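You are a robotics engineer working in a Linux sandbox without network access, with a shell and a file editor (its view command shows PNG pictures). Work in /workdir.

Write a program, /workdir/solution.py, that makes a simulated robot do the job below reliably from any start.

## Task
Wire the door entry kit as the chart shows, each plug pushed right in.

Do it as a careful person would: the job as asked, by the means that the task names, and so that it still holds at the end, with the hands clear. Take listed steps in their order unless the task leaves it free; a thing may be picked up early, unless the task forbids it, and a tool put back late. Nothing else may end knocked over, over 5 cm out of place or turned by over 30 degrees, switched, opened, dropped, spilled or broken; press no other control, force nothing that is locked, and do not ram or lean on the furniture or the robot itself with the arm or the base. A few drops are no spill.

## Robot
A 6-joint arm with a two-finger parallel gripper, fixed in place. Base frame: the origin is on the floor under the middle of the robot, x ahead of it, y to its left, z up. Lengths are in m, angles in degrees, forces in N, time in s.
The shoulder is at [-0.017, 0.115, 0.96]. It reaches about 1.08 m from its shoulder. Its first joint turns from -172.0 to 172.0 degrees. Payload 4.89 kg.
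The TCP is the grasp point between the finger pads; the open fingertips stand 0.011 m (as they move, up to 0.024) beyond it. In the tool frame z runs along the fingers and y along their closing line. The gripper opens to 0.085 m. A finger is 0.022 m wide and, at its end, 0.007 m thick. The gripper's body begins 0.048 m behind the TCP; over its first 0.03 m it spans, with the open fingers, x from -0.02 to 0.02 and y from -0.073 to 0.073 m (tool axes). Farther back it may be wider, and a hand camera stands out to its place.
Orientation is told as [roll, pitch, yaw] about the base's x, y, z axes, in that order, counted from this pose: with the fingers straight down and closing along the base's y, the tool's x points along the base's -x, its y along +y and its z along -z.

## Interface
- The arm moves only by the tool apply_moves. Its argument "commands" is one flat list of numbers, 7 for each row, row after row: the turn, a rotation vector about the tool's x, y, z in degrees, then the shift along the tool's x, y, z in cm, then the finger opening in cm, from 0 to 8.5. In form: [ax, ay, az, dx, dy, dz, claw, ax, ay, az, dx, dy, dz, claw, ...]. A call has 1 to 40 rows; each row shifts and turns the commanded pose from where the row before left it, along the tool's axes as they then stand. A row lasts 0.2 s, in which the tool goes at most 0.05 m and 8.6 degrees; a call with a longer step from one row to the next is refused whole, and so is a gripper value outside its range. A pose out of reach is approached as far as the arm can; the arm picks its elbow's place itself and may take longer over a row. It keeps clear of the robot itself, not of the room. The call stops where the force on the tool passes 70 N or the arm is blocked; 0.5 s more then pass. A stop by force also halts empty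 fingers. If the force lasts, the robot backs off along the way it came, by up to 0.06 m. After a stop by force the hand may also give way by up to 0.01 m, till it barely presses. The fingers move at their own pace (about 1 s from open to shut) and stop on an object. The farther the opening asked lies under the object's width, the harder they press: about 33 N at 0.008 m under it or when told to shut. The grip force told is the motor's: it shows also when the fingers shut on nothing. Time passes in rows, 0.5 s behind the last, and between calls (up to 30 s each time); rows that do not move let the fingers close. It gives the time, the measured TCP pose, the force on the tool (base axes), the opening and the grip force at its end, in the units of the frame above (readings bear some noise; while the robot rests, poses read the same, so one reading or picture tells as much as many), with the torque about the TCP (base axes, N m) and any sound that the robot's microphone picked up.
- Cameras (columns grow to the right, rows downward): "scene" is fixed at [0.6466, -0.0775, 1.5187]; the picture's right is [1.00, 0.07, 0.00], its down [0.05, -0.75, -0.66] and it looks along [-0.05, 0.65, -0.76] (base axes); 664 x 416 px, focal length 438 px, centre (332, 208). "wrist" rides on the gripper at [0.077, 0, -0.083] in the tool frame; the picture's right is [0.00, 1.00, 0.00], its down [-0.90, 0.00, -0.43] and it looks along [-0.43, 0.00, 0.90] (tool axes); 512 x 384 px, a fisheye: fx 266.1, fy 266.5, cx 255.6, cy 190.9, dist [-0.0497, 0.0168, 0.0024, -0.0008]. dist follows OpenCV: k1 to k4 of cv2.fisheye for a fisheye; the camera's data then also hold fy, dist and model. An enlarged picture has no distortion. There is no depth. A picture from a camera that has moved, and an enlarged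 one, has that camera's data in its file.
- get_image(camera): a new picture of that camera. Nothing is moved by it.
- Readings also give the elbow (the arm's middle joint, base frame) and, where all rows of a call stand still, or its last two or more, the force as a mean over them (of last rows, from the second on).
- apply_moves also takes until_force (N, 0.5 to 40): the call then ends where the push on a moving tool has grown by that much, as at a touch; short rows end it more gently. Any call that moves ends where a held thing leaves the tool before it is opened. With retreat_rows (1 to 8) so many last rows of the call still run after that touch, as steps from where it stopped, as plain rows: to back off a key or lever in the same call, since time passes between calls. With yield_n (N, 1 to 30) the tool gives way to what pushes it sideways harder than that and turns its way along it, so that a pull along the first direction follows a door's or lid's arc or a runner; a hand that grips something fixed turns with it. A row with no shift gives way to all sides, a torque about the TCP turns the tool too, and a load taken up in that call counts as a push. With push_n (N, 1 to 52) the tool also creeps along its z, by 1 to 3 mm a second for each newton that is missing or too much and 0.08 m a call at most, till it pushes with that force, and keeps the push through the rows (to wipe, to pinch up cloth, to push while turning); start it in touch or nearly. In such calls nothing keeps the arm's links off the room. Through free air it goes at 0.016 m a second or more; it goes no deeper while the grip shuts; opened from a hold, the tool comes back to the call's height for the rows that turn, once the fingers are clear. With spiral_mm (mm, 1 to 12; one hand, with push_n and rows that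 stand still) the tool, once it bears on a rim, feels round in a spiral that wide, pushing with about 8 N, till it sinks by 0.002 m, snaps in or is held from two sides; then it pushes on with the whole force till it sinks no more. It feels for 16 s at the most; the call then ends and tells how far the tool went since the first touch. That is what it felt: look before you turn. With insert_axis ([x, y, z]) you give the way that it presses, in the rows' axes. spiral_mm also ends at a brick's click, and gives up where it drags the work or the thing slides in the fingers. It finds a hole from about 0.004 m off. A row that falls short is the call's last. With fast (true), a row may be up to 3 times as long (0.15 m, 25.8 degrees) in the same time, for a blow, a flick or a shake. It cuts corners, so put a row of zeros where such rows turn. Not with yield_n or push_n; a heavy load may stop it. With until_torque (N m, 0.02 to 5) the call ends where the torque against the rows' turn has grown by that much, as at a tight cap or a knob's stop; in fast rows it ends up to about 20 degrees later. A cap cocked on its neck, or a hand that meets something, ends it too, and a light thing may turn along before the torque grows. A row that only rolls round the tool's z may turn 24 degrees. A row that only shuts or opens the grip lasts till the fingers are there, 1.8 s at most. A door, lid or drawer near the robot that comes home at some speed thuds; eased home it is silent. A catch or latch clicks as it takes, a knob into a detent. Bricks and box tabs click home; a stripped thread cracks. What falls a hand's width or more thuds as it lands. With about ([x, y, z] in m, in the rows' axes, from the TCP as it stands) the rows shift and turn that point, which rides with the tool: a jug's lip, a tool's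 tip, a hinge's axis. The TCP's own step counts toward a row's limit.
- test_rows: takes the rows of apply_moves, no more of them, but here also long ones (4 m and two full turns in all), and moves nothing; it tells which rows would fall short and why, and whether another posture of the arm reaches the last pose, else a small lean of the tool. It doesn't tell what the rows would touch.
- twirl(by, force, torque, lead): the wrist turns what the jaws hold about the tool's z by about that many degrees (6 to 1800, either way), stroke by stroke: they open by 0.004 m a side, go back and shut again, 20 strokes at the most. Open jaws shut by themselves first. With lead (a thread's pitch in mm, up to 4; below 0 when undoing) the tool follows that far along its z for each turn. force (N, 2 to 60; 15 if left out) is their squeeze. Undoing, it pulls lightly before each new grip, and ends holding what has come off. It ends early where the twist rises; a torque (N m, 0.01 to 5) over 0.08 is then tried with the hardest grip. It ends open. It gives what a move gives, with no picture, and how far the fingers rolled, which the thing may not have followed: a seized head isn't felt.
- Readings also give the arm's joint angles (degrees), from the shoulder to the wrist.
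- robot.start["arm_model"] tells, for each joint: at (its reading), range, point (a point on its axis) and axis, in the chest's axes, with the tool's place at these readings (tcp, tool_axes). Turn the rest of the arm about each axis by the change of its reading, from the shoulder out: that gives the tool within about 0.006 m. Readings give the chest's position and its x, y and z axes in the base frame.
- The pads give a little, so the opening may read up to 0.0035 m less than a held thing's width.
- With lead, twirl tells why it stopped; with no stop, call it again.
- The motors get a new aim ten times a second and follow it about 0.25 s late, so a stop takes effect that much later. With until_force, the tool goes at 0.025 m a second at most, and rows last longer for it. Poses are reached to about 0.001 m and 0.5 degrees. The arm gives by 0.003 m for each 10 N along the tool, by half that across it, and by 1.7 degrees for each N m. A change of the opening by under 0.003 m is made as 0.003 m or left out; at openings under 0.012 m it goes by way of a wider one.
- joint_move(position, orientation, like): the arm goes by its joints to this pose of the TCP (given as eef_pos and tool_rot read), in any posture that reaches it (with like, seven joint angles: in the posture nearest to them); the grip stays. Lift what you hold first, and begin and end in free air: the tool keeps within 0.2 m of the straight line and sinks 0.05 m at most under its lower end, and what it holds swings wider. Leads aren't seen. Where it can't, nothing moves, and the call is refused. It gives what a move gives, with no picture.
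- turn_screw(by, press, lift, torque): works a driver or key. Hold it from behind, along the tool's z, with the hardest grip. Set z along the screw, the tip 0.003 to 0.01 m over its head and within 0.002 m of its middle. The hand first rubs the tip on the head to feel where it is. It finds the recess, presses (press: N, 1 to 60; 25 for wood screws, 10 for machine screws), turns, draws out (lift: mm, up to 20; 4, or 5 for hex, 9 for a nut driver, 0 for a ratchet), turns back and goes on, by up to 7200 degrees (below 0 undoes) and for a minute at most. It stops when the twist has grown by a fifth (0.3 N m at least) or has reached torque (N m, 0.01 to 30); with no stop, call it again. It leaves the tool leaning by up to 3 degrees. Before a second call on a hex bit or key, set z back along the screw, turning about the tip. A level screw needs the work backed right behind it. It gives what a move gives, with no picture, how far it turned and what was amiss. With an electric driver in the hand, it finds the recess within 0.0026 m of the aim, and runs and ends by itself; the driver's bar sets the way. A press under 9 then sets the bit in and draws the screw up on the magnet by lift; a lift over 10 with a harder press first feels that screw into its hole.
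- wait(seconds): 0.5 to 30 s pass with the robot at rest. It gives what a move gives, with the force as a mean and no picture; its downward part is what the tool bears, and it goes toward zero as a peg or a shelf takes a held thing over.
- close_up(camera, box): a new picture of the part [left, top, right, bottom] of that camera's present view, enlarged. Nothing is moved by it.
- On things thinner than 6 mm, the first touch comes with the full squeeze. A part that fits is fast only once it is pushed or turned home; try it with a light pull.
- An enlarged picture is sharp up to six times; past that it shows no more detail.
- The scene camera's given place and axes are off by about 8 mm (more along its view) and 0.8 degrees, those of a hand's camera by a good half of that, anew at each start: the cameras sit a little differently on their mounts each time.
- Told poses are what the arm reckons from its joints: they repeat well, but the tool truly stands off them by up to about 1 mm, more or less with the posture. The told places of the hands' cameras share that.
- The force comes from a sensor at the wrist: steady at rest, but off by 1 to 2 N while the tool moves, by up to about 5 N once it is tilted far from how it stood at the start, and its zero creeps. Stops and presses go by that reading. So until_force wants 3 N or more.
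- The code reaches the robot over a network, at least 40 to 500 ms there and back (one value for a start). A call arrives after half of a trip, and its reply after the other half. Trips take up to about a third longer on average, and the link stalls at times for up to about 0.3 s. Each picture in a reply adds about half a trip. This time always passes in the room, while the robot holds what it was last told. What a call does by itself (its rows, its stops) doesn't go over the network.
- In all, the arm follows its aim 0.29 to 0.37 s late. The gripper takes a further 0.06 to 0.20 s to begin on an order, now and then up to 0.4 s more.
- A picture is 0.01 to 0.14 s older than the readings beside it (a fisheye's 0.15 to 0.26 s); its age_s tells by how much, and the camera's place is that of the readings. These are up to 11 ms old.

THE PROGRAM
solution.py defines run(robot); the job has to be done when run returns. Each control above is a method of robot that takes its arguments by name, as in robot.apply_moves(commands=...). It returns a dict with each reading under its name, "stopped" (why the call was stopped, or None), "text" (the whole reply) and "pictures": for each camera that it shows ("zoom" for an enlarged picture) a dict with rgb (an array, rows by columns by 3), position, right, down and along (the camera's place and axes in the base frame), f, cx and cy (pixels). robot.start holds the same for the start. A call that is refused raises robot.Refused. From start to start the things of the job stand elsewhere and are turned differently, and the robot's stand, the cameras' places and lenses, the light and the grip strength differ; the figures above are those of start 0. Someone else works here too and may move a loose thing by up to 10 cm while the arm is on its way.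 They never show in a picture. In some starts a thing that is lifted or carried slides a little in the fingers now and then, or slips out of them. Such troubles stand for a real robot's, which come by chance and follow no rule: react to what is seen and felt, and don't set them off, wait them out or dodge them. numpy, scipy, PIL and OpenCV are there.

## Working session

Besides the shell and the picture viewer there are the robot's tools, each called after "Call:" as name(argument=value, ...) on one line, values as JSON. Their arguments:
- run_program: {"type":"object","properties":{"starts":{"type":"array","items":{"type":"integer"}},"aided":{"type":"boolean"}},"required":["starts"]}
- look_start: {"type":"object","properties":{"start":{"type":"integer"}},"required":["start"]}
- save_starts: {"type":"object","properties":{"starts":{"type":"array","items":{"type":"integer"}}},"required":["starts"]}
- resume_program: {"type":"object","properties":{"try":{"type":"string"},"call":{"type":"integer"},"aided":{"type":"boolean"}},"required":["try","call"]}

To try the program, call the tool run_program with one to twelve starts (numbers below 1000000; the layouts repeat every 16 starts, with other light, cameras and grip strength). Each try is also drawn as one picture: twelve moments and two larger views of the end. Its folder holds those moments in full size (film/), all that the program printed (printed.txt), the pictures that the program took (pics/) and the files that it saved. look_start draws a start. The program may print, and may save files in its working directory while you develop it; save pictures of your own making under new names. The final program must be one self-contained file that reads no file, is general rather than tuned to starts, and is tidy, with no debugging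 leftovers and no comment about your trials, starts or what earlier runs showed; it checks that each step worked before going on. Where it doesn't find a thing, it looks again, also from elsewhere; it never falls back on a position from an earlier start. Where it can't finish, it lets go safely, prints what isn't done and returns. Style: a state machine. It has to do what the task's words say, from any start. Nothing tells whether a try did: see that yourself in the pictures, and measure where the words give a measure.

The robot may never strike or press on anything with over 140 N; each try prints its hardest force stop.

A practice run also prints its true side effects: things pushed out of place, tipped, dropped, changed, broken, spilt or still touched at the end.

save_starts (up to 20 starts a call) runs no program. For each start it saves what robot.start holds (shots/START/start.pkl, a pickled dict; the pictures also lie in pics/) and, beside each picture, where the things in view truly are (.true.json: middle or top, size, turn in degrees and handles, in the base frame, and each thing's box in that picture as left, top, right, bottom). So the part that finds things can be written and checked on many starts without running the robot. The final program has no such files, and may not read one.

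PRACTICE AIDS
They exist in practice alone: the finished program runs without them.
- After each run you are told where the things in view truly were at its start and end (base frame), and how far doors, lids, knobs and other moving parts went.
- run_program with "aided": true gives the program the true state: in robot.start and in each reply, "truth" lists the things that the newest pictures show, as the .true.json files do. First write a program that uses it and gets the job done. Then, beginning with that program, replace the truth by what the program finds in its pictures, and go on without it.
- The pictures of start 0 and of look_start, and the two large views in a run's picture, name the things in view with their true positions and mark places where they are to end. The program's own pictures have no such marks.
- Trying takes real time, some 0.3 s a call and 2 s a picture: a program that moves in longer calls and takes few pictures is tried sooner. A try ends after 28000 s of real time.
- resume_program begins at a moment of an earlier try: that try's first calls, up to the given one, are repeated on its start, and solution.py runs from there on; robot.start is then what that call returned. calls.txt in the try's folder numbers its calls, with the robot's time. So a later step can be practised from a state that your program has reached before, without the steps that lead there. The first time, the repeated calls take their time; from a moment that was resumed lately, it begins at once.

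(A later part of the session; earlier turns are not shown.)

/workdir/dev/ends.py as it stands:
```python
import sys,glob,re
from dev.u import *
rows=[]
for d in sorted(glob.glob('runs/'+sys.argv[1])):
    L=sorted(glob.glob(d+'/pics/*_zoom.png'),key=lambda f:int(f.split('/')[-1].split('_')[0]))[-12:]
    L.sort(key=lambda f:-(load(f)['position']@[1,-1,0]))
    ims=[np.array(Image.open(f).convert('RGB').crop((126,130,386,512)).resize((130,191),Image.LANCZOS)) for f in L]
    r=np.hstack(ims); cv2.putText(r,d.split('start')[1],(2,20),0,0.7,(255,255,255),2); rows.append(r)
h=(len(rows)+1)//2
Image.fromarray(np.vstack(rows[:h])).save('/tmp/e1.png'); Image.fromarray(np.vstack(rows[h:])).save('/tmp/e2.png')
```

View /tmp/e1.png

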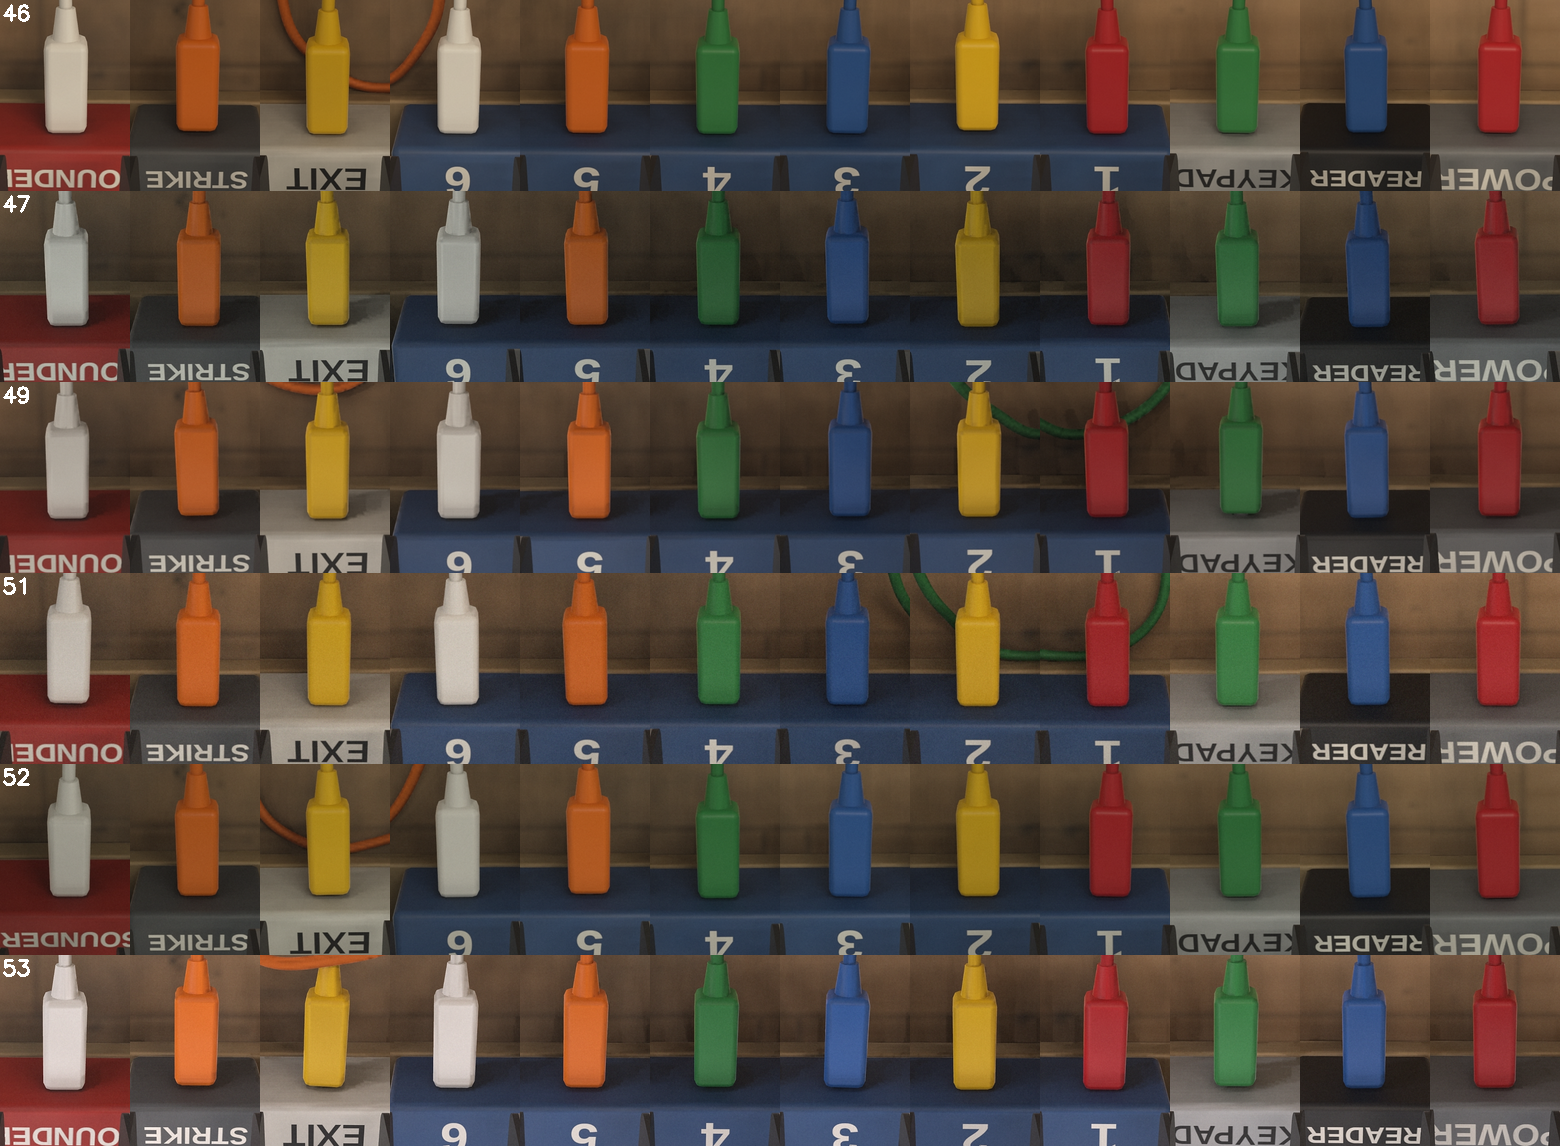

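View /tmp/e2.png

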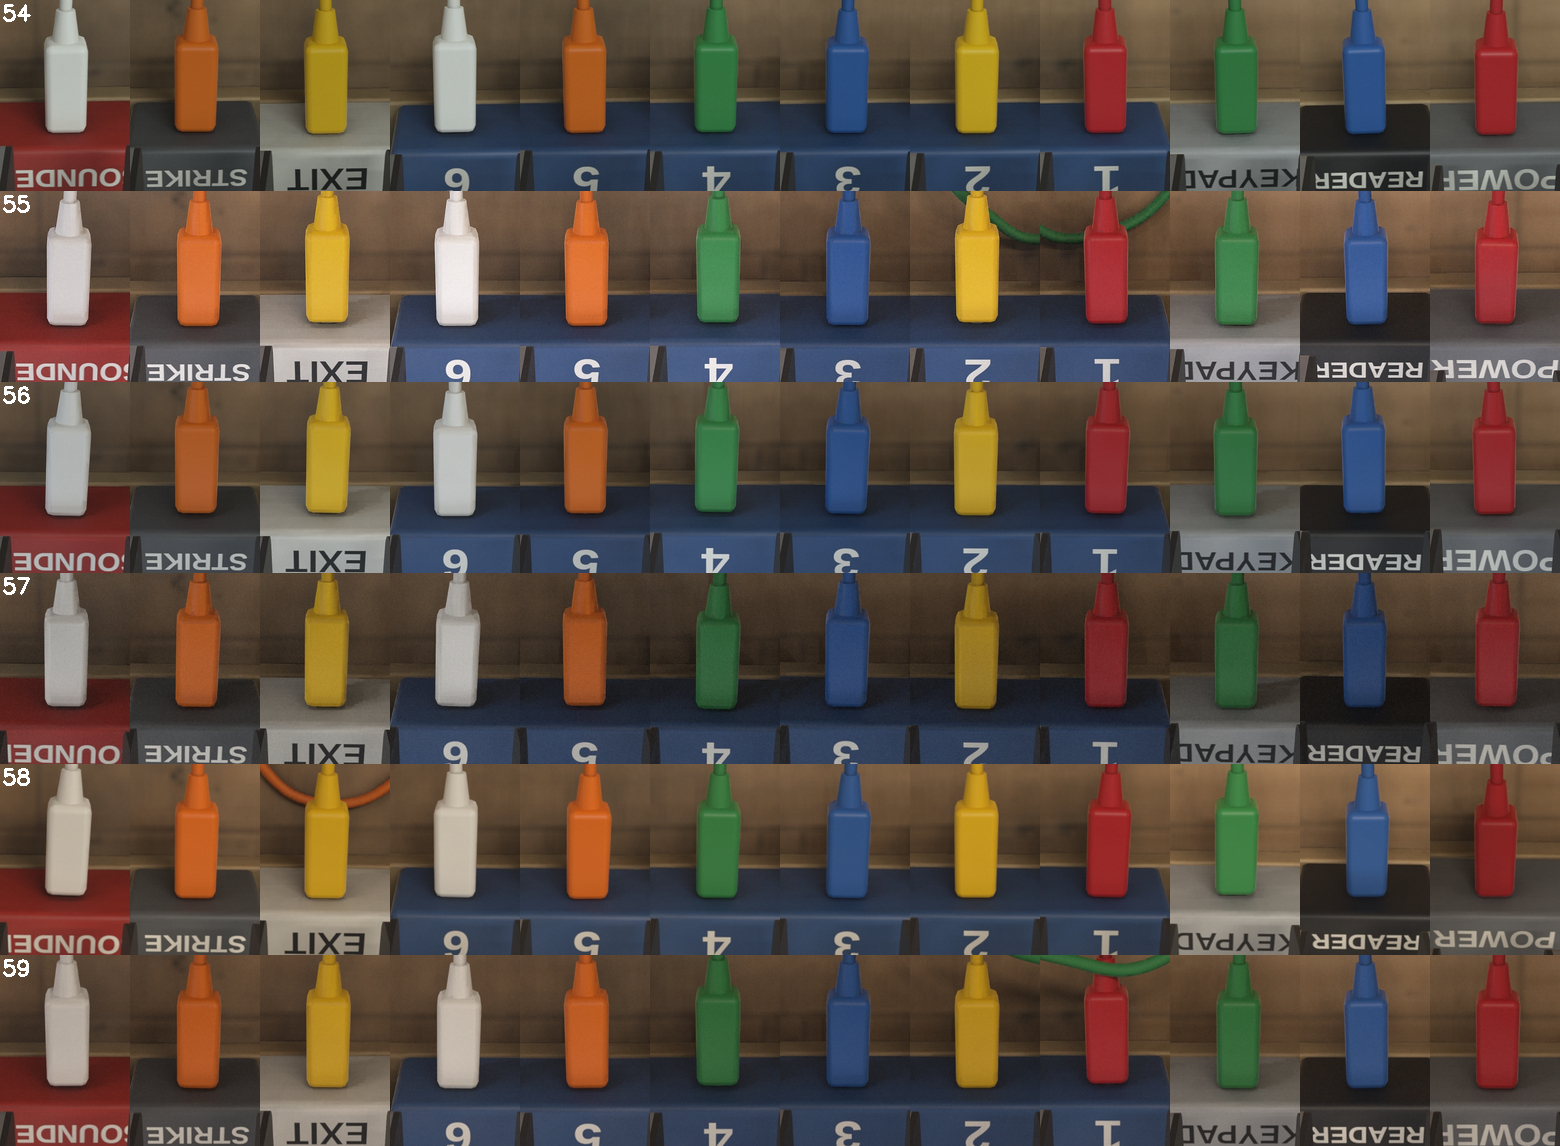

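Call:
run_program(starts=[1004,2013,3008,4002,77777,123458,250010,314159,500004,640000,800013,999996])

```text
start 1004: the program ran to its end; ended at 1068 s after 518 calls; force stops 0; side effects: none; picture: runs/021_start1004/film.png
truly, at the start (base frame, m): red lead middle [0.473, 0.503, 0.743]; red plug middle [0.492, 0.619, 0.747], turned -33.0 degrees; red plug middle [0.568, 0.569, 0.747], turned -34.0 degrees; blue lead middle [0.575, 0.42, 0.743]; blue plug middle [0.643, 0.519, 0.747], turned -55.0 degrees; blue plug middle [0.686, 0.439, 0.747], turned -57.0 degrees; green lead middle [0.374, 0.529, 0.744]; green plug middle [0.435, 0.629, 0.747], turned -53.0 degrees; green plug middle [0.488, 0.554, 0.747], turned -56.0 degrees; yellow lead middle [0.705, 0.189, 0.743]; yellow plug middle [0.769, 0.286, 0.747], turned -55.0 degrees; yellow plug middle [0.818, 0.213, 0.747], turned -57.0 degrees; orange lead middle [0.633, 0.275, 0.743]; orange plug middle [0.688, 0.387, 0.747], turned -43.0 degrees; orange plug middle [0.732, 0.311, 0.747], turned -44.0 degrees; white lead middle [0.567, 0.446, 0.744]
truly, at the end (base frame, m): red lead middle [0.504, 0.586, 0.757]; red plug middle [0.646, 0.561, 0.774], turned -46.0 degrees; red plug middle [0.497, 0.71, 0.774], turned -45.0 degrees; blue lead middle [0.555, 0.519, 0.755]; blue plug middle [0.549, 0.657, 0.774], turned -44.0 degrees; blue plug middle [0.697, 0.51, 0.774], turned -45.0 degrees; green lead middle [0.635, 0.503, 0.76]; green plug middle [0.722, 0.484, 0.774], turned -43.0 degrees; green plug middle [0.599, 0.608, 0.774], turned -45.0 degrees; yellow lead middle [0.7, 0.392, 0.766]; yellow plug middle [0.821, 0.386, 0.775], turned -45.0 degrees; yellow plug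 middle [0.671, 0.535, 0.774], turned -45.0 degrees; orange lead middle [0.794, 0.369, 0.754]; orange plug middle [0.871, 0.336, 0.774], turned -45.0 degrees; orange plug middle [0.747, 0.458, 0.774], turned -45.0 degrees; white lead middle [0.782, 0.312, 0.754]
The white plug is set down again.
All six leads are wired.

start 2013: the program ran to its end; ended at 1120 s after 510 calls; force stops 0; side effects: none; picture: runs/021_start2013/film.png
truly, at the start (base frame, m): red lead middle [0.43, 0.468, 0.744]; red plug middle [0.478, 0.574, 0.747], turned -47.0 degrees; red plug middle [0.539, 0.508, 0.747], turned -47.0 degrees; blue lead middle [0.594, 0.359, 0.743]; blue plug middle [0.644, 0.467, 0.747], turned -50.0 degrees; blue plug middle [0.707, 0.388, 0.747], turned -50.0 degrees; green lead middle [0.3, 0.682, 0.743]; green plug middle [0.356, 0.784, 0.747], turned -52.0 degrees; green plug middle [0.412, 0.714, 0.747], turned -52.0 degrees; yellow lead middle [0.695, 0.188, 0.743]; yellow plug middle [0.744, 0.294, 0.747], turned -43.0 degrees; yellow plug middle [0.803, 0.228, 0.747], turned -48.0 degrees; orange lead middle [0.679, 0.309, 0.744]; orange plug middle [0.672, 0.426, 0.747], turned -18.0 degrees; orange plug middle [0.757, 0.395, 0.747], turned -19.0 degrees; white lead middle [0.508, 0.479, 0.743]
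truly, at the end (base frame, m): red lead middle [0.488, 0.604, 0.753]; red plug middle [0.611, 0.596, 0.774], turned -44.0 degrees; red plug middle [0.462, 0.745, 0.774], turned -46.0 degrees; blue lead middle [0.522, 0.573, 0.76]; blue plug middle [0.662, 0.546, 0.774], turned -45.0 degrees; blue plug middle [0.514, 0.693, 0.774], turned -46.0 degrees; green lead middle [0.578, 0.558, 0.769]; green plug middle [0.687, 0.52, 0.774], turned -45.0 degrees; green plug middle [0.564, 0.643, 0.774], turned -45.0 degrees; yellow lead middle [0.647, 0.427, 0.759]; yellow plug middle [0.636, 0.571, 0.774], turned -45.0 degrees; yellow plug middle [0.786, 0.421, 0.774], turned -45.0 degrees; orange lead middle [0.703, 0.363, 0.755]; orange plug middle [0.713, 0.495, 0.774], turned -44.0 degrees; orange plug middle [0.836, 0.372, 0.774], turned -45.0 degrees; white lead middle [0.746, 0.328, 0.757]
All six leads are wired.

start 3008: the program ran to its end; ended at 948 s after 495 calls; force stops 0; side effects: none; picture: runs/021_start3008/film.png
truly, at the start (base frame, m): red lead middle [0.415, 0.615, 0.744]; red plug middle [0.489, 0.715, 0.747], turned -57.0 degrees; red plug middle [0.523, 0.629, 0.747], turned -52.0 degrees; blue lead middle [0.584, 0.486, 0.746]; blue plug middle [0.608, 0.575, 0.747], turned -21.0 degrees; blue plug middle [0.692, 0.543, 0.747], turned -21.0 degrees; green lead middle [0.37, 0.687, 0.744]; green plug middle [0.391, 0.807, 0.747], turned -29.0 degrees; green plug middle [0.463, 0.748, 0.747], turned -29.0 degrees; yellow lead middle [0.738, 0.216, 0.743]; yellow plug middle [0.726, 0.332, 0.747], turned -17.0 degrees; yellow plug middle [0.812, 0.306, 0.747], turned -17.0 degrees; orange lead middle [0.494, 0.425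, 0.742]; orange plug middle [0.592, 0.487, 0.747], turned -81.0 degrees; orange plug middle [0.606, 0.398, 0.747], turned -81.0 degrees; white lead middle [0.481, 0.555, 0.744]
truly, at the end (base frame, m): red lead middle [0.43, 0.726, 0.763]; red plug middle [0.575, 0.702, 0.774], turned -45.0 degrees; red plug middle [0.426, 0.851, 0.774], turned -45.0 degrees; blue lead middle [0.478, 0.673, 0.757]; blue plug middle [0.479, 0.799, 0.774], turned -44.0 degrees; blue plug middle [0.626, 0.652, 0.774], turned -46.0 degrees; green lead middle [0.52, 0.617, 0.756]; green plug middle [0.529, 0.749, 0.774], turned -44.0 degrees; green plug middle [0.651, 0.626, 0.774], turned -46.0 degrees; yellow lead middle [0.608, 0.536, 0.761]; yellow plug middle [0.6, 0.676, 0.774], turned -44.0 degrees; yellow plug middle [0.751, 0.527, 0.775], turned -45.0 degrees; orange lead middle [0.721, 0.511, 0.758]; orange plug middle [0.8, 0.477, 0.774], turned -44.0 degrees; orange plug middle [0.676, 0.6, 0.775], turned -45.0 degrees; white lead middle [0.708, 0.446, 0.758]
All six leads are wired.

start 4002: the program ran to its end; ended at 1164 s after 497 calls; force stops 0; side effects: none; picture: runs/021_start4002/film.png
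truly, at the start (base frame, m): red lead middle [0.406, 0.506, 0.741]; red plug middle [0.408, 0.629, 0.747], turned -22.0 degrees; red plug middle [0.491, 0.579, 0.749], turned -22.0 degrees; blue lead middle [0.52, 0.537, 0.744]; blue plug middle [0.548, 0.657, 0.747], turned -43.0 degrees; blue plug middle [0.611, 0.593, 0.747], turned -45.0 degrees; green lead middle [0.368, 0.699, 0.743]; green plug middle [0.34, 0.812, 0.747], turned -9.0 degrees; green plug middle [0.429, 0.799, 0.747], turned -9.0 degrees; yellow lead middle [0.592, 0.306, 0.741]; yellow plug middle [0.677, 0.386, 0.747], turned -68.0 degrees; yellow plug middle [0.708, 0.302, 0.747], turned -69.0 degrees; orange lead middle [0.613, 0.424, 0.743]; orange plug middle [0.656, 0.532, 0.747], turned -44.0 degrees; orange plug middle [0.72, 0.469, 0.747], turned -44.0 degrees; white lead middle [0.477, 0.573, 0.743]
truly, at the end (base frame, m): red lead middle [0.431, 0.72, 0.762]; red plug middle [0.575, 0.702, 0.774], turned -45.0 degrees; red plug middle [0.426, 0.851, 0.774], turned -122.0 degrees; blue lead middle [0.503, 0.654, 0.758]; blue plug middle [0.626, 0.651, 0.774], turned -45.0 degrees; blue plug middle [0.479, 0.799, 0.774], turned -46.0 degrees; green lead middle [0.517, 0.621, 0.756]; green plug middle [0.529, 0.749, 0.774], turned -45.0 degrees; green plug middle [0.652, 0.626, 0.774], turned -45.0 degrees; yellow lead middle [0.616, 0.533, 0.76]; yellow plug middle [0.751, 0.527, 0.774], turned -45.0 degrees; yellow plug middle [0.6, 0.677, 0.774], turned -45.0 degrees; orange lead middle [0.668, 0.47, 0.754]; orange plug middle [0.677, 0.6, 0.774], turned -44.0 degrees; orange plug middle [0.8, 0.478, 0.774], turned -46.0 degrees; white lead middle [0.717, 0.434, 0.758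]
All six leads are wired.

start 77777: the program ran to its end; ended at 1000 s after 518 calls; force stops 0; side effects: none; picture: runs/021_start77777/film.png
truly, at the start (base frame, m): red lead middle [0.326, 0.591, 0.743]; red plug middle [0.366, 0.7, 0.747], turned -43.0 degrees; red plug middle [0.432, 0.639, 0.747], turned -43.0 degrees; blue lead middle [0.496, 0.414, 0.743]; blue plug middle [0.545, 0.517, 0.747], turned -47.0 degrees; blue plug middle [0.607, 0.452, 0.747], turned -53.0 degrees; green lead middle [0.227, 0.626, 0.743]; green plug middle [0.223, 0.742, 0.747], turned -21.0 degrees; green plug middle [0.307, 0.711, 0.747], turned -21.0 degrees; yellow lead middle [0.622, 0.188, 0.743]; yellow plug middle [0.689, 0.283, 0.747], turned -58.0 degrees; yellow plug middle [0.737, 0.207, 0.747], turned -58.0 degrees; orange lead middle [0.537, 0.309, 0.743]; orange plug middle [0.621, 0.394, 0.747], turned -63.0 degrees; orange plug middle [0.65, 0.31, 0.747], turned -68.0 degrees; white lead middle [0.388, 0.428, 0.743]
truly, at the end (base frame, m): red lead middle [0.365, 0.663, 0.755]; red plug middle [0.505, 0.632, 0.774], turned -44.0 degrees; red plug middle [0.356, 0.78, 0.774], turned -46.0 degrees; blue lead middle [0.413, 0.59, 0.754]; blue plug middle [0.408, 0.727, 0.774], turned -44.0 degrees; blue plug middle [0.555, 0.581, 0.774], turned -46.0 degrees; green lead middle [0.483, 0.594, 0.76]; green plug middle [0.581, 0.555, 0.775], turned -45.0 degrees; green plug middle [0.457, 0.678, 0.774], turned -45.0 degrees; yellow lead middle [0.549, 0.463, 0.758]; yellow plug middle [0.68, 0.457, 0.774], turned -45.0 degrees; yellow plug middle [0.53, 0.606, 0.774], turned -45.0 degrees; orange lead middle [0.639, 0.429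, 0.754]; orange plug middle [0.73, 0.407, 0.774], turned -45.0 degrees; orange plug middle [0.606, 0.53, 0.774], turned -45.0 degrees; white lead middle [0.652, 0.362, 0.757]
The red plug has slid in the fingers.
The red plug missed POWER.
All six leads are wired.

start 123458: the program ran to its end; ended at 1362 s after 590 calls; force stops 0; side effects: none; picture: runs/021_start123458/film.png
truly, at the start (base frame, m): red lead middle [0.406, 0.506, 0.741]; red plug middle [0.408, 0.629, 0.747], turned -22.0 degrees; red plug middle [0.491, 0.579, 0.749], turned -22.0 degrees; blue lead middle [0.52, 0.537, 0.744]; blue plug middle [0.548, 0.657, 0.747], turned -43.0 degrees; blue plug middle [0.611, 0.593, 0.747], turned -45.0 degrees; green lead middle [0.368, 0.699, 0.743]; green plug middle [0.34, 0.812, 0.747], turned -9.0 degrees; green plug middle [0.429, 0.799, 0.747], turned -9.0 degrees; yellow lead middle [0.592, 0.306, 0.741]; yellow plug middle [0.677, 0.386, 0.747], turned -68.0 degrees; yellow plug middle [0.708, 0.302, 0.747], turned -69.0 degrees; orange lead middle [0.613, 0.424, 0.743]; orange plug middle [0.656, 0.532, 0.747], turned -44.0 degrees; orange plug middle [0.72, 0.469, 0.747], turned -44.0 degrees; white lead middle [0.477, 0.573, 0.743]
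truly, at the end (base frame, m): red lead middle [0.435, 0.723, 0.756]; red plug middle [0.575, 0.702, 0.773], turned -44.0 degrees; red plug middle [0.426, 0.851, 0.774], turned -46.0 degrees; blue lead middle [0.502, 0.655, 0.754]; blue plug middle [0.624, 0.65, 0.773], turned -46.0 degrees; blue plug middle [0.478, 0.798, 0.774], turned -46.0 degrees; green lead middle [0.516, 0.622, 0.756]; green plug middle [0.529, 0.749, 0.774], turned 16.0 degrees; green plug middle [0.651, 0.626, 0.774], turned -45.0 degrees; yellow lead middle [0.614, 0.533, 0.759]; yellow plug middle [0.75, 0.527, 0.774], turned -45.0 degrees; yellow plug middle [0.6, 0.676, 0.774], turned -45.0 degrees; orange lead middle [0.668, 0.47, 0.754]; orange plug middle [0.677, 0.6, 0.774], turned -44.0 degrees; orange plug middle [0.8, 0.478, 0.774], turned -45.0 degrees; white lead middle [0.719, 0.433, 0.758]
The green plug missed port 4.
The green plug missed port 4.
The green plug is set down again.
The green plug has slid in the fingers.
The green plug missed port 4.
The green plug is set down again.
All six leads are wired.

start 250010: the program ran to its end; ended at 947 s after 485 calls; force stops 0; side effects: none; picture: runs/021_start250010/film.png
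truly, at the start (base frame, m): red lead middle [0.283, 0.682, 0.744]; red plug middle [0.381, 0.754, 0.747], turned -73.0 degrees; red plug middle [0.391, 0.666, 0.747], turned -72.0 degrees; blue lead middle [0.523, 0.542, 0.744]; blue plug middle [0.591, 0.634, 0.747], turned -59.0 degrees; blue plug middle [0.639, 0.557, 0.747], turned -60.0 degrees; green lead middle [0.272, 0.684, 0.745]; green plug middle [0.21, 0.777, 0.747], turned 2.0 degrees; green plug middle [0.336, 0.801, 0.747], turned -10.0 degrees; yellow lead middle [0.61, 0.291, 0.741]; yellow plug middle [0.643, 0.402, 0.747], turned -40.0 degrees; yellow plug middle [0.713, 0.345, 0.747], turned -40.0 degrees; orange lead middle [0.489, 0.451, 0.744]; orange plug middle [0.556, 0.547, 0.747], turned -57.0 degrees; orange plug middle [0.604, 0.47, 0.747], turned -58.0 degrees; white lead middle [0.455, 0.609, 0.744]
truly, at the end (base frame, m): red lead middle [0.401, 0.743, 0.756]; red plug middle [0.39, 0.885, 0.774], turned -44.0 degrees; red plug middle [0.539, 0.738, 0.774], turned -46.0 degrees; blue lead middle [0.449, 0.694, 0.756]; blue plug middle [0.443, 0.833, 0.774], turned -44.0 degrees; blue plug middle [0.59, 0.687, 0.774], turned -46.0 degrees; green lead middle [0.482, 0.655, 0.756]; green plug middle [0.493, 0.785, 0.774], turned -45.0 degrees; green plug middle [0.616, 0.662, 0.774], turned -45.0 degrees; yellow lead middle [0.572, 0.573, 0.759]; yellow plug middle [0.565, 0.713, 0.774], turned -45.0 degrees; yellow plug middle [0.715, 0.563, 0.774], turned -45.0 degrees; orange lead middle [0.687, 0.546, 0.753]; orange plug middle [0.764, 0.513, 0.774], turned -45.0 degrees; orange plug middle [0.642, 0.636, 0.774], turned -45.0 degrees; white lead middle [0.674, 0.489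, 0.756]
All six leads are wired.

start 314159: the program ran to its end; ended at 981 s after 487 calls; force stops 0; side effects: none; picture: runs/021_start314159/film.png
truly, at the start (base frame, m): red lead middle [0.341, 0.465, 0.744]; red plug middle [0.357, 0.581, 0.747], turned -31.0 degrees; red plug middle [0.434, 0.534, 0.747], turned -32.0 degrees; blue lead middle [0.491, 0.405, 0.744]; blue plug middle [0.537, 0.511, 0.747], turned -46.0 degrees; blue plug middle [0.599, 0.446, 0.747], turned -46.0 degrees; green lead middle [0.122, 0.67, 0.743]; green plug middle [0.22, 0.733, 0.747], turned -80.0 degrees; green plug middle [0.235, 0.644, 0.747], turned -80.0 degrees; yellow lead middle [0.592, 0.209, 0.743]; yellow plug middle [0.675, 0.29, 0.747], turned -68.0 degrees; yellow plug middle [0.708, 0.206, 0.747], turned -68.0 degrees; orange lead middle [0.468, 0.321, 0.742]; orange plug middle [0.513, 0.428, 0.747], turned -45.0 degrees; orange plug middle [0.576, 0.364, 0.747], turned -46.0 degrees; white lead middle [0.374, 0.469, 0.743]
truly, at the end (base frame, m): red lead middle [0.362, 0.642, 0.755]; red plug middle [0.356, 0.78, 0.774], turned -44.0 degrees; red plug middle [0.503, 0.631, 0.774], turned -46.0 degrees; blue lead middle [0.413, 0.59, 0.756]; blue plug middle [0.407, 0.727, 0.774], turned -45.0 degrees; blue plug middle [0.555, 0.581, 0.774], turned -45.0 degrees; green lead middle [0.449, 0.546, 0.755]; green plug middle [0.457, 0.678, 0.774], turned -45.0 degrees; green plug middle [0.58, 0.555, 0.774], turned -46.0 degrees; yellow lead middle [0.546, 0.463, 0.76]; yellow plug middle [0.68, 0.457, 0.774], turned -45.0 degrees; yellow plug middle [0.53, 0.607, 0.774], turned -45.0 degrees; orange lead middle [0.599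, 0.397, 0.755]; orange plug middle [0.606, 0.53, 0.774], turned -45.0 degrees; orange plug middle [0.728, 0.406, 0.774], turned -46.0 degrees; white lead middle [0.658, 0.366, 0.758]
All six leads are wired.

start 500004: the program ran to its end; ended at 1139 s after 577 calls; force stops 0; side effects: none; picture: runs/021_start500004/film.png
truly, at the start (base frame, m): red lead middle [0.418, 0.551, 0.743]; red plug middle [0.476, 0.651, 0.747], turned -53.0 degrees; red plug middle [0.53, 0.58, 0.747], turned -53.0 degrees; blue lead middle [0.567, 0.435, 0.744]; blue plug middle [0.612, 0.542, 0.747], turned -46.0 degrees; blue plug middle [0.675, 0.477, 0.747], turned -46.0 degrees; green lead middle [0.362, 0.712, 0.743]; green plug middle [0.428, 0.808, 0.747], turned -58.0 degrees; green plug middle [0.477, 0.732, 0.747], turned -58.0 degrees; yellow lead middle [0.811, 0.236, 0.743]; yellow plug middle [0.887, 0.323, 0.747], turned -64.0 degrees; yellow plug middle [0.927, 0.242, 0.747], turned -64.0 degrees; orange lead middle [0.629, 0.344, 0.743]; orange plug middle [0.701, 0.435, 0.747], turned -61.0 degrees; orange plug middle [0.744, 0.356, 0.747], turned -61.0 degrees; white lead middle [0.543, 0.471, 0.743]
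truly, at the end (base frame, m): red lead middle [0.505, 0.64, 0.756]; red plug middle [0.498, 0.78, 0.774], turned -45.0 degrees; red plug middle [0.646, 0.632, 0.774], turned -46.0 degrees; blue lead middle [0.558, 0.586, 0.756]; blue plug middle [0.55, 0.728, 0.774], turned -44.0 degrees; blue plug middle [0.696, 0.581, 0.774], turned -46.0 degrees; green lead middle [0.588, 0.549, 0.757]; green plug middle [0.599, 0.678, 0.774], turned -45.0 degrees; green plug middle [0.722, 0.555, 0.774], turned -45.0 degrees; yellow lead middle [0.691, 0.464, 0.759]; yellow plug middle [0.822, 0.456, 0.774], turned -44.0 degrees; yellow plug middle [0.671, 0.606, 0.774], turned -46.0 degrees; orange lead middle [0.796, 0.438, 0.754]; orange plug middle [0.871, 0.407, 0.774], turned -45.0 degrees; orange plug middle [0.748, 0.53, 0.774], turned -45.0 degrees; white lead middle [0.779, 0.379, 0.758]
The red plug has slid in the fingers.
The red plug is set down again.
The white plug is set down again.
All six leads are wired.

start 640000: the program ran to its end; ended at 1115 s after 526 calls; force stops 0; side effects: none; picture: runs/021_start640000/film.png
truly, at the start (base frame, m): red lead middle [0.415, 0.615, 0.744]; red plug middle [0.489, 0.715, 0.747], turned -57.0 degrees; red plug middle [0.523, 0.629, 0.747], turned -52.0 degrees; blue lead middle [0.584, 0.486, 0.746]; blue plug middle [0.608, 0.575, 0.747], turned -21.0 degrees; blue plug middle [0.692, 0.543, 0.747], turned -21.0 degrees; green lead middle [0.37, 0.687, 0.744]; green plug middle [0.391, 0.807, 0.747], turned -29.0 degrees; green plug middle [0.463, 0.748, 0.747], turned -29.0 degrees; yellow lead middle [0.738, 0.216, 0.743]; yellow plug middle [0.726, 0.332, 0.747], turned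 -17.0 degrees; yellow plug middle [0.812, 0.306, 0.747], turned -17.0 degrees; orange lead middle [0.494, 0.425, 0.742]; orange plug middle [0.592, 0.487, 0.747], turned -81.0 degrees; orange plug middle [0.606, 0.398, 0.747], turned -81.0 degrees; white lead middle [0.481, 0.555, 0.744]
truly, at the end (base frame, m): red lead middle [0.43, 0.724, 0.763]; red plug middle [0.575, 0.702, 0.774], turned -45.0 degrees; red plug middle [0.426, 0.851, 0.774], turned -45.0 degrees; blue lead middle [0.477, 0.674, 0.757]; blue plug middle [0.479, 0.797, 0.774], turned -43.0 degrees; blue plug middle [0.626, 0.652, 0.774], turned -46.0 degrees; green lead middle [0.52, 0.617, 0.756]; green plug middle [0.529, 0.749, 0.774], turned -44.0 degrees; green plug middle [0.651, 0.626, 0.774], turned -46.0 degrees; yellow lead middle [0.607, 0.537, 0.76]; yellow plug middle [0.601, 0.677, 0.774], turned -45.0 degrees; yellow plug middle [0.75, 0.527, 0.775], turned -45.0 degrees; orange lead middle [0.721, 0.503, 0.755]; orange plug middle [0.8, 0.477, 0.773], turned -44.0 degrees; orange plug middle [0.677, 0.601, 0.775], turned -45.0 degrees; white lead middle [0.708, 0.448, 0.756]
The orange plug has slid in the fingers.
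All six leads are wired.

start 800013: the program ran to its end; ended at 922 s after 496 calls; force stops 0; side effects: none; picture: runs/021_start800013/film.png
truly, at the start (base frame, m): red lead middle [0.43, 0.468, 0.744]; red plug middle [0.478, 0.574, 0.747], turned -47.0 degrees; red plug middle [0.539, 0.508, 0.747], turned -47.0 degrees; blue lead middle [0.594, 0.359, 0.743]; blue plug middle [0.644, 0.467, 0.747], turned -50.0 degrees; blue plug middle [0.707, 0.388, 0.747], turned -50.0 degrees; green lead middle [0.3, 0.682, 0.743]; green plug middle [0.356, 0.784, 0.747], turned -52.0 degrees; green plug middle [0.412, 0.714, 0.747], turned -52.0 degrees; yellow lead middle [0.695, 0.188, 0.743]; yellow plug middle [0.744, 0.294, 0.747], turned -43.0 degrees; yellow plug middle [0.803, 0.228, 0.747], turned -48.0 degrees; orange lead middle [0.679, 0.309, 0.744]; orange plug middle [0.672, 0.426, 0.747], turned -18.0 degrees; orange plug middle [0.757, 0.395, 0.747], turned -19.0 degrees; white lead middle [0.508, 0.479, 0.743]
truly, at the end (base frame, m): red lead middle [0.487, 0.603, 0.753]; red plug middle [0.611, 0.596, 0.773], turned -43.0 degrees; red plug middle [0.462, 0.745, 0.774], turned -46.0 degrees; blue lead middle [0.528, 0.577, 0.76]; blue plug middle [0.661, 0.545, 0.774], turned -44.0 degrees; blue plug middle [0.514, 0.693, 0.774], turned -46.0 degrees; green lead middle [0.575, 0.558, 0.768]; green plug middle [0.687, 0.52, 0.774], turned -45.0 degrees; green plug middle [0.564, 0.643, 0.774], turned -45.0 degrees; yellow lead middle [0.646, 0.426, 0.76]; yellow plug middle [0.636, 0.57, 0.774], turned -45.0 degrees; yellow plug middle [0.785, 0.421, 0.774], turned -45.0 degrees; orange lead middle [0.703, 0.363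, 0.756]; orange plug middle [0.712, 0.494, 0.774], turned -44.0 degrees; orange plug middle [0.835, 0.371, 0.774], turned -45.0 degrees; white lead middle [0.746, 0.328, 0.758]
All six leads are wired.

start 999996: the program ran to its end; ended at 999 s after 537 calls; force stops 0; side effects: none; picture: runs/021_start999996/film.png
truly, at the start (base frame, m): red lead middle [0.473, 0.503, 0.743]; red plug middle [0.492, 0.619, 0.747], turned -33.0 degrees; red plug middle [0.568, 0.569, 0.747], turned -34.0 degrees; blue lead middle [0.575, 0.42, 0.743]; blue plug middle [0.643, 0.519, 0.747], turned -55.0 degrees; blue plug middle [0.686, 0.439, 0.747], turned -57.0 degrees; green lead middle [0.374, 0.529, 0.744]; green plug middle [0.435, 0.629, 0.747], turned -53.0 degrees; green plug middle [0.488, 0.554, 0.747], turned -56.0 degrees; yellow lead middle [0.705, 0.189, 0.743]; yellow plug middle [0.769, 0.286, 0.747], turned -55.0 degrees; yellow plug middle [0.818, 0.213, 0.747], turned -57.0 degrees; orange lead middle [0.633, 0.275, 0.743]; orange plug middle [0.688, 0.387, 0.747], turned -43.0 degrees; orange plug middle [0.732, 0.311, 0.747], turned -44.0 degrees; white lead middle [0.567, 0.446, 0.744]
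truly, at the end (base frame, m): red lead middle [0.522, 0.603, 0.765]; red plug middle [0.646, 0.561, 0.774], turned -45.0 degrees; red plug middle [0.497, 0.709, 0.774], turned -46.0 degrees; blue lead middle [0.555, 0.519, 0.755]; blue plug middle [0.549, 0.657, 0.774], turned -44.0 degrees; blue plug middle [0.697, 0.51, 0.773], turned -45.0 degrees; green lead middle [0.642, 0.518, 0.767]; green plug middle [0.723, 0.485, 0.774], turned -44.0 degrees; green plug middle [0.599, 0.608, 0.774], turned -45.0 degrees; yellow lead middle [0.688, 0.391, 0.761]; yellow plug middle [0.821, 0.385, 0.775], turned -45.0 degrees; yellow plug middle [0.67, 0.534, 0.775], turned -45.0 degrees; orange lead middle [0.792, 0.37, 0.753]; orange plug middle [0.871, 0.336, 0.774], turned -44.0 degrees; orange plug middle [0.748, 0.459, 0.774], turned -45.0 degrees; white lead middle [0.784, 0.31, 0.755]
The white plug is set down again.
All six leads are wired.
```

```bash
cd /workdir && cmp solution.py final_a.py && python3 dev/ends.py '021_*'; for d in runs/021_*; do echo $d $(cat $d/printed.txt | tr '\n' ' ') $(tail -1 $d/calls.txt); done
```

```text
runs/021_start1004 The white plug is set down again. All six leads are wired. 518 1068.0 s apply_moves
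runs/021_start123458 The green plug missed port 4. The green plug missed port 4. The green plug is set down again. The green plug has slid in the fingers. The green plug missed port 4. The green plug is set down again. All six leads are wired. 590 1362.3 s apply_moves
runs/021_start2013 All six leads are wired. 510 1119.9 s apply_moves
runs/021_start250010 All six leads are wired. 485 947.2 s apply_moves
runs/021_start3008 All six leads are wired. 495 948.4 s apply_moves
runs/021_start314159 All six leads are wired. 487 981.0 s apply_moves
runs/021_start4002 All six leads are wired. 497 1163.9 s apply_moves
runs/021_start500004 The red plug has slid in the fingers. The red plug is set down again. The white plug is set down again. All six leads are wired. 577 1139.2 s apply_moves
runs/021_start640000 The orange plug has slid in the fingers. All six leads are wired. 526 1115.0 s apply_moves
runs/021_start77777 The red plug has slid in the fingers. The red plug missed POWER. All six leads are wired. 518 999.7 s apply_moves
runs/021_start800013 All six leads are wired. 496 921.7 s apply_moves
runs/021_start999996 The white plug is set down again. All six leads are wired. 537 999.1 s apply_moves
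```

```bash
cd /workdir && cmp solution.py final_a.py && python3 dev/ends.py '021_*'; ls runs/021_start123458; tail -30 runs/021_start123458/calls.txt | awk '{printf "%s ", $4}'
```

```text
calls.txt
film
film.png
pics
printed.txt
solution.py
get_image apply_moves get_image apply_moves get_image apply_moves close_up apply_moves close_up apply_moves close_up apply_moves close_up apply_moves close_up apply_moves close_up apply_moves close_up apply_moves close_up apply_moves close_up apply_moves close_up apply_moves close_up apply_moves close_up apply_moves 
```

View /tmp/e1.png

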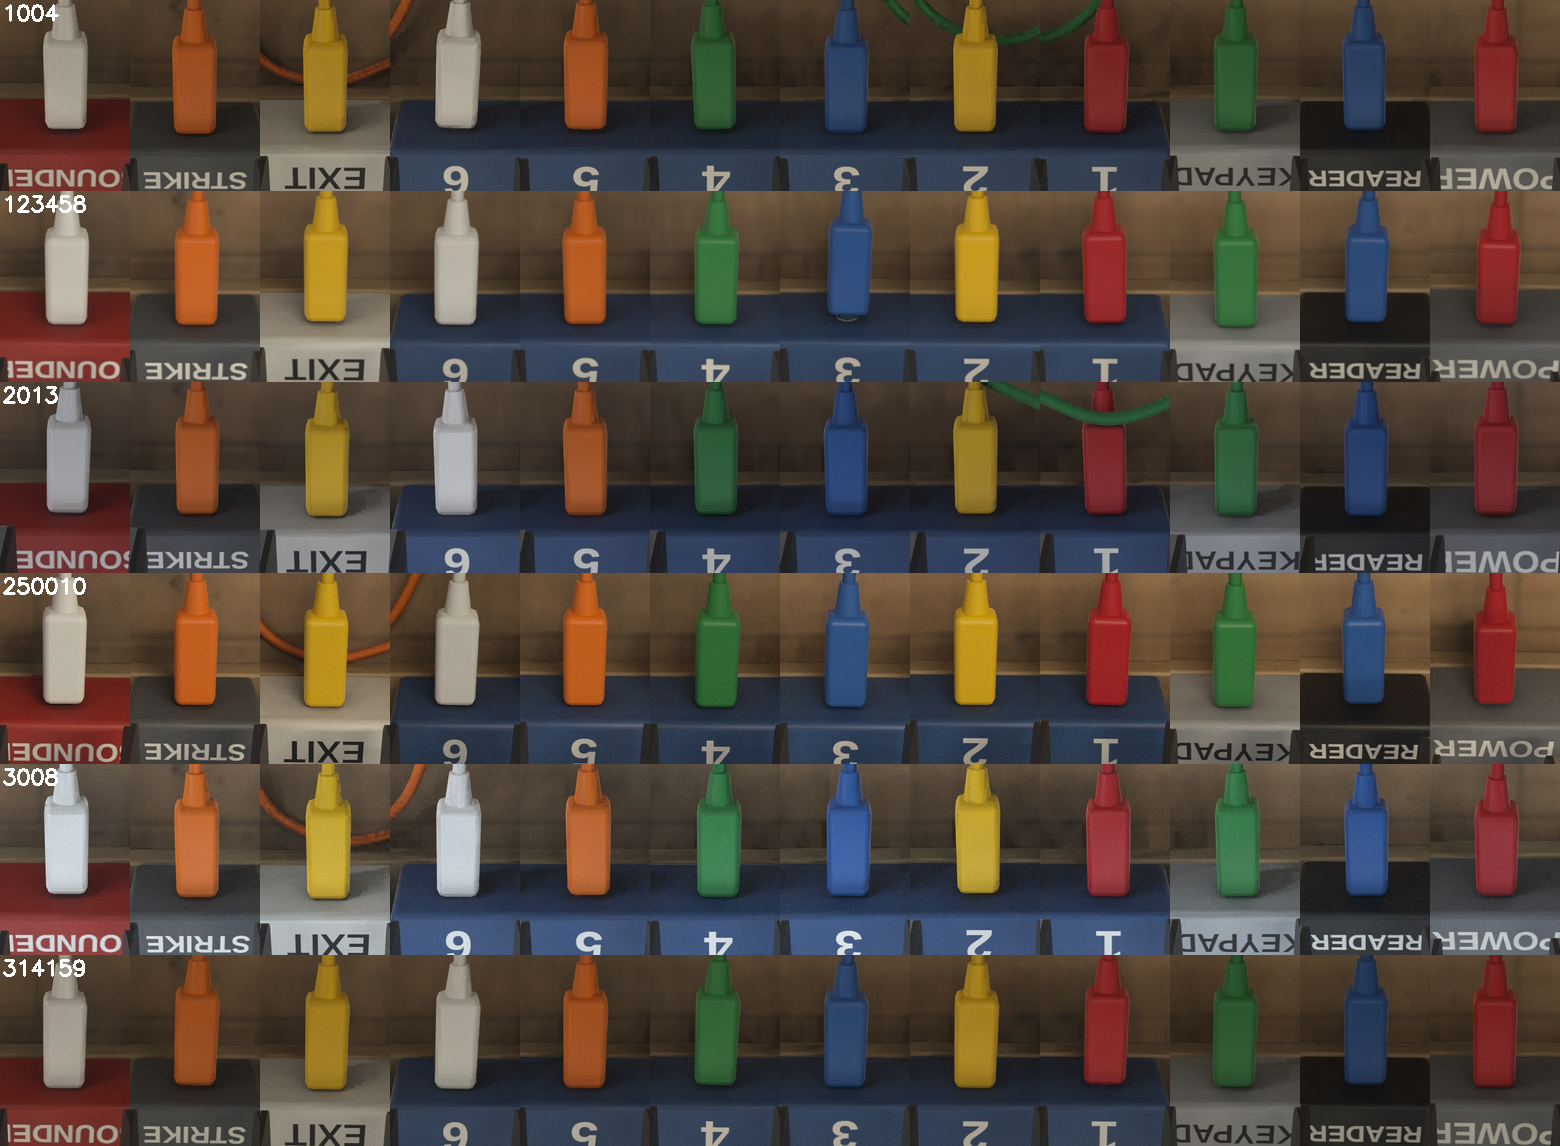

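View /tmp/e2.png

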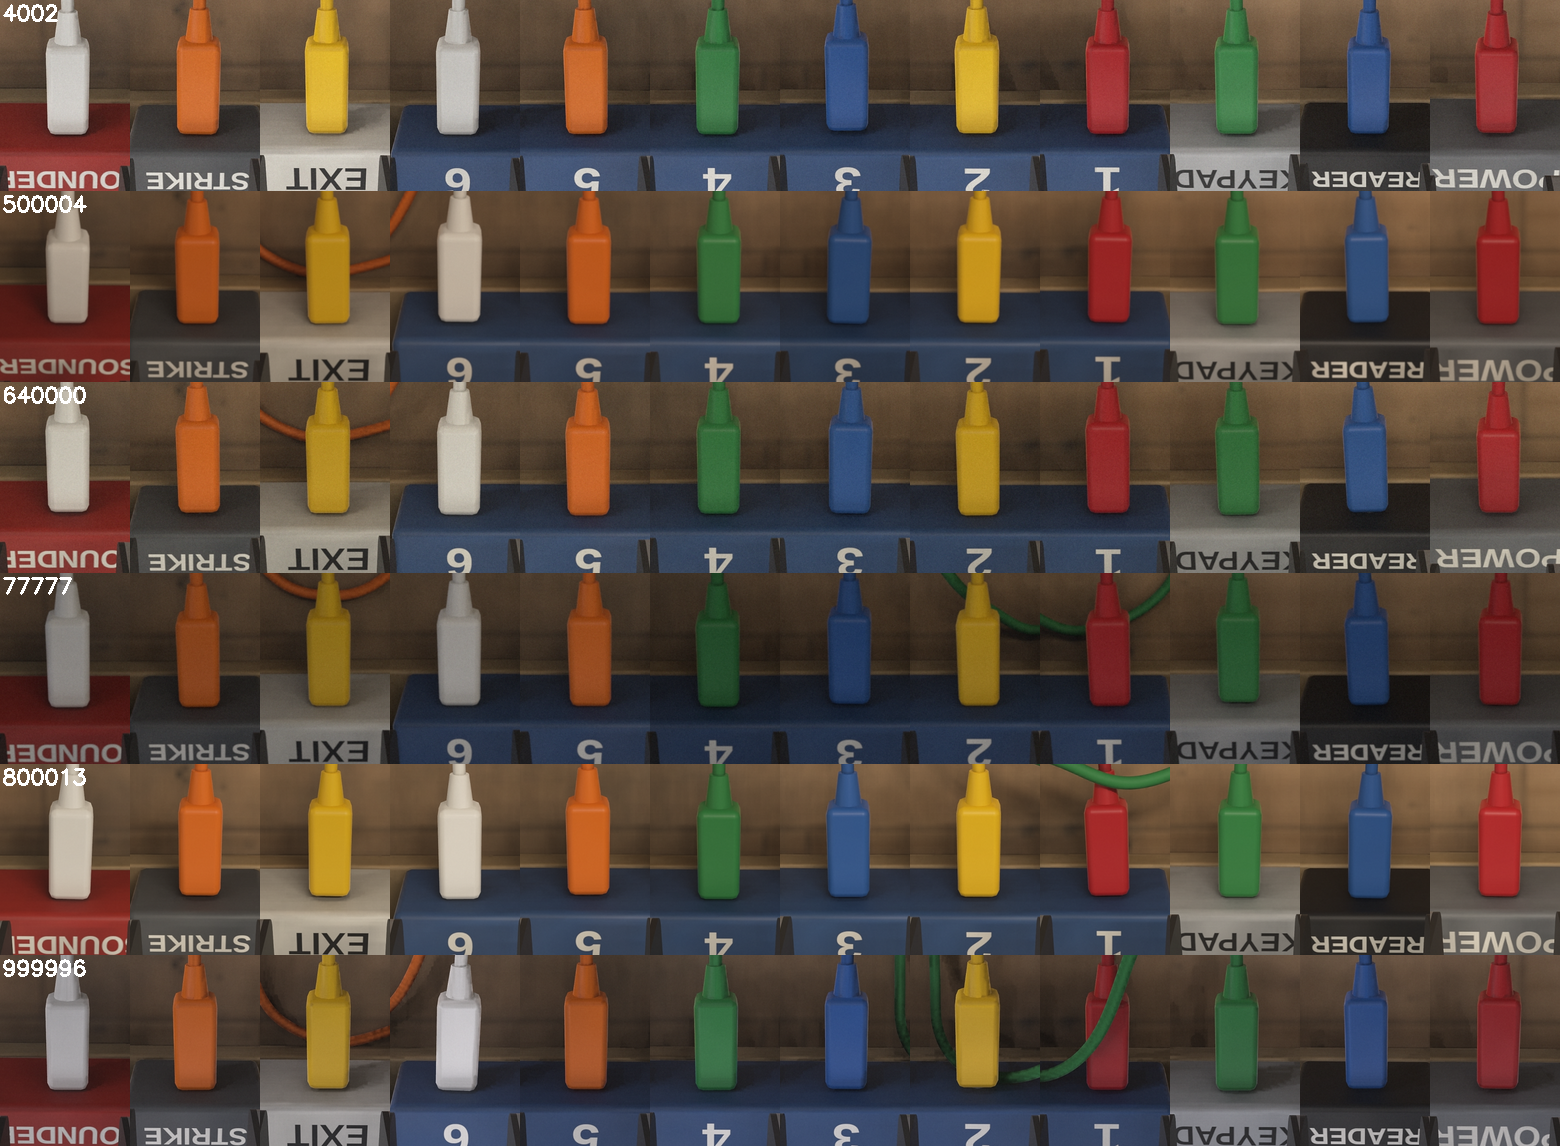

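```bash
cd /workdir && ls && cmp solution.py final_a.py && wc -l src/*.py solution.py && ls runs | tail -30
```

```text
dev
final_a.py
pics
runs
shots
sol.py
solution.py
src
src_v1
src_v2
src_v3
src_v4
src_v5
start0
   114 src/10_head.py
   105 src/20_arm.py
    69 src/30_cam.py
   150 src/40_kit.py
    81 src/50_label.py
   179 src/60_plug.py
    41 src/65_cord.py
    54 src/70_plan.py
   184 src/75_grasp.py
   602 src/80_job.py
  1544 solution.py
  3123 total
019_start42
019_start43
019_start44
019_start45
019_start48
019_start50
020_start46
020_start47
020_start49
020_start51
020_start52
020_start53
020_start54
020_start55
020_start56
020_start57
020_start58
020_start59
021_start1004
021_start123458
021_start2013
021_start250010
021_start3008
021_start314159
021_start4002
021_start500004
021_start640000
021_start77777
021_start800013
021_start999996
```

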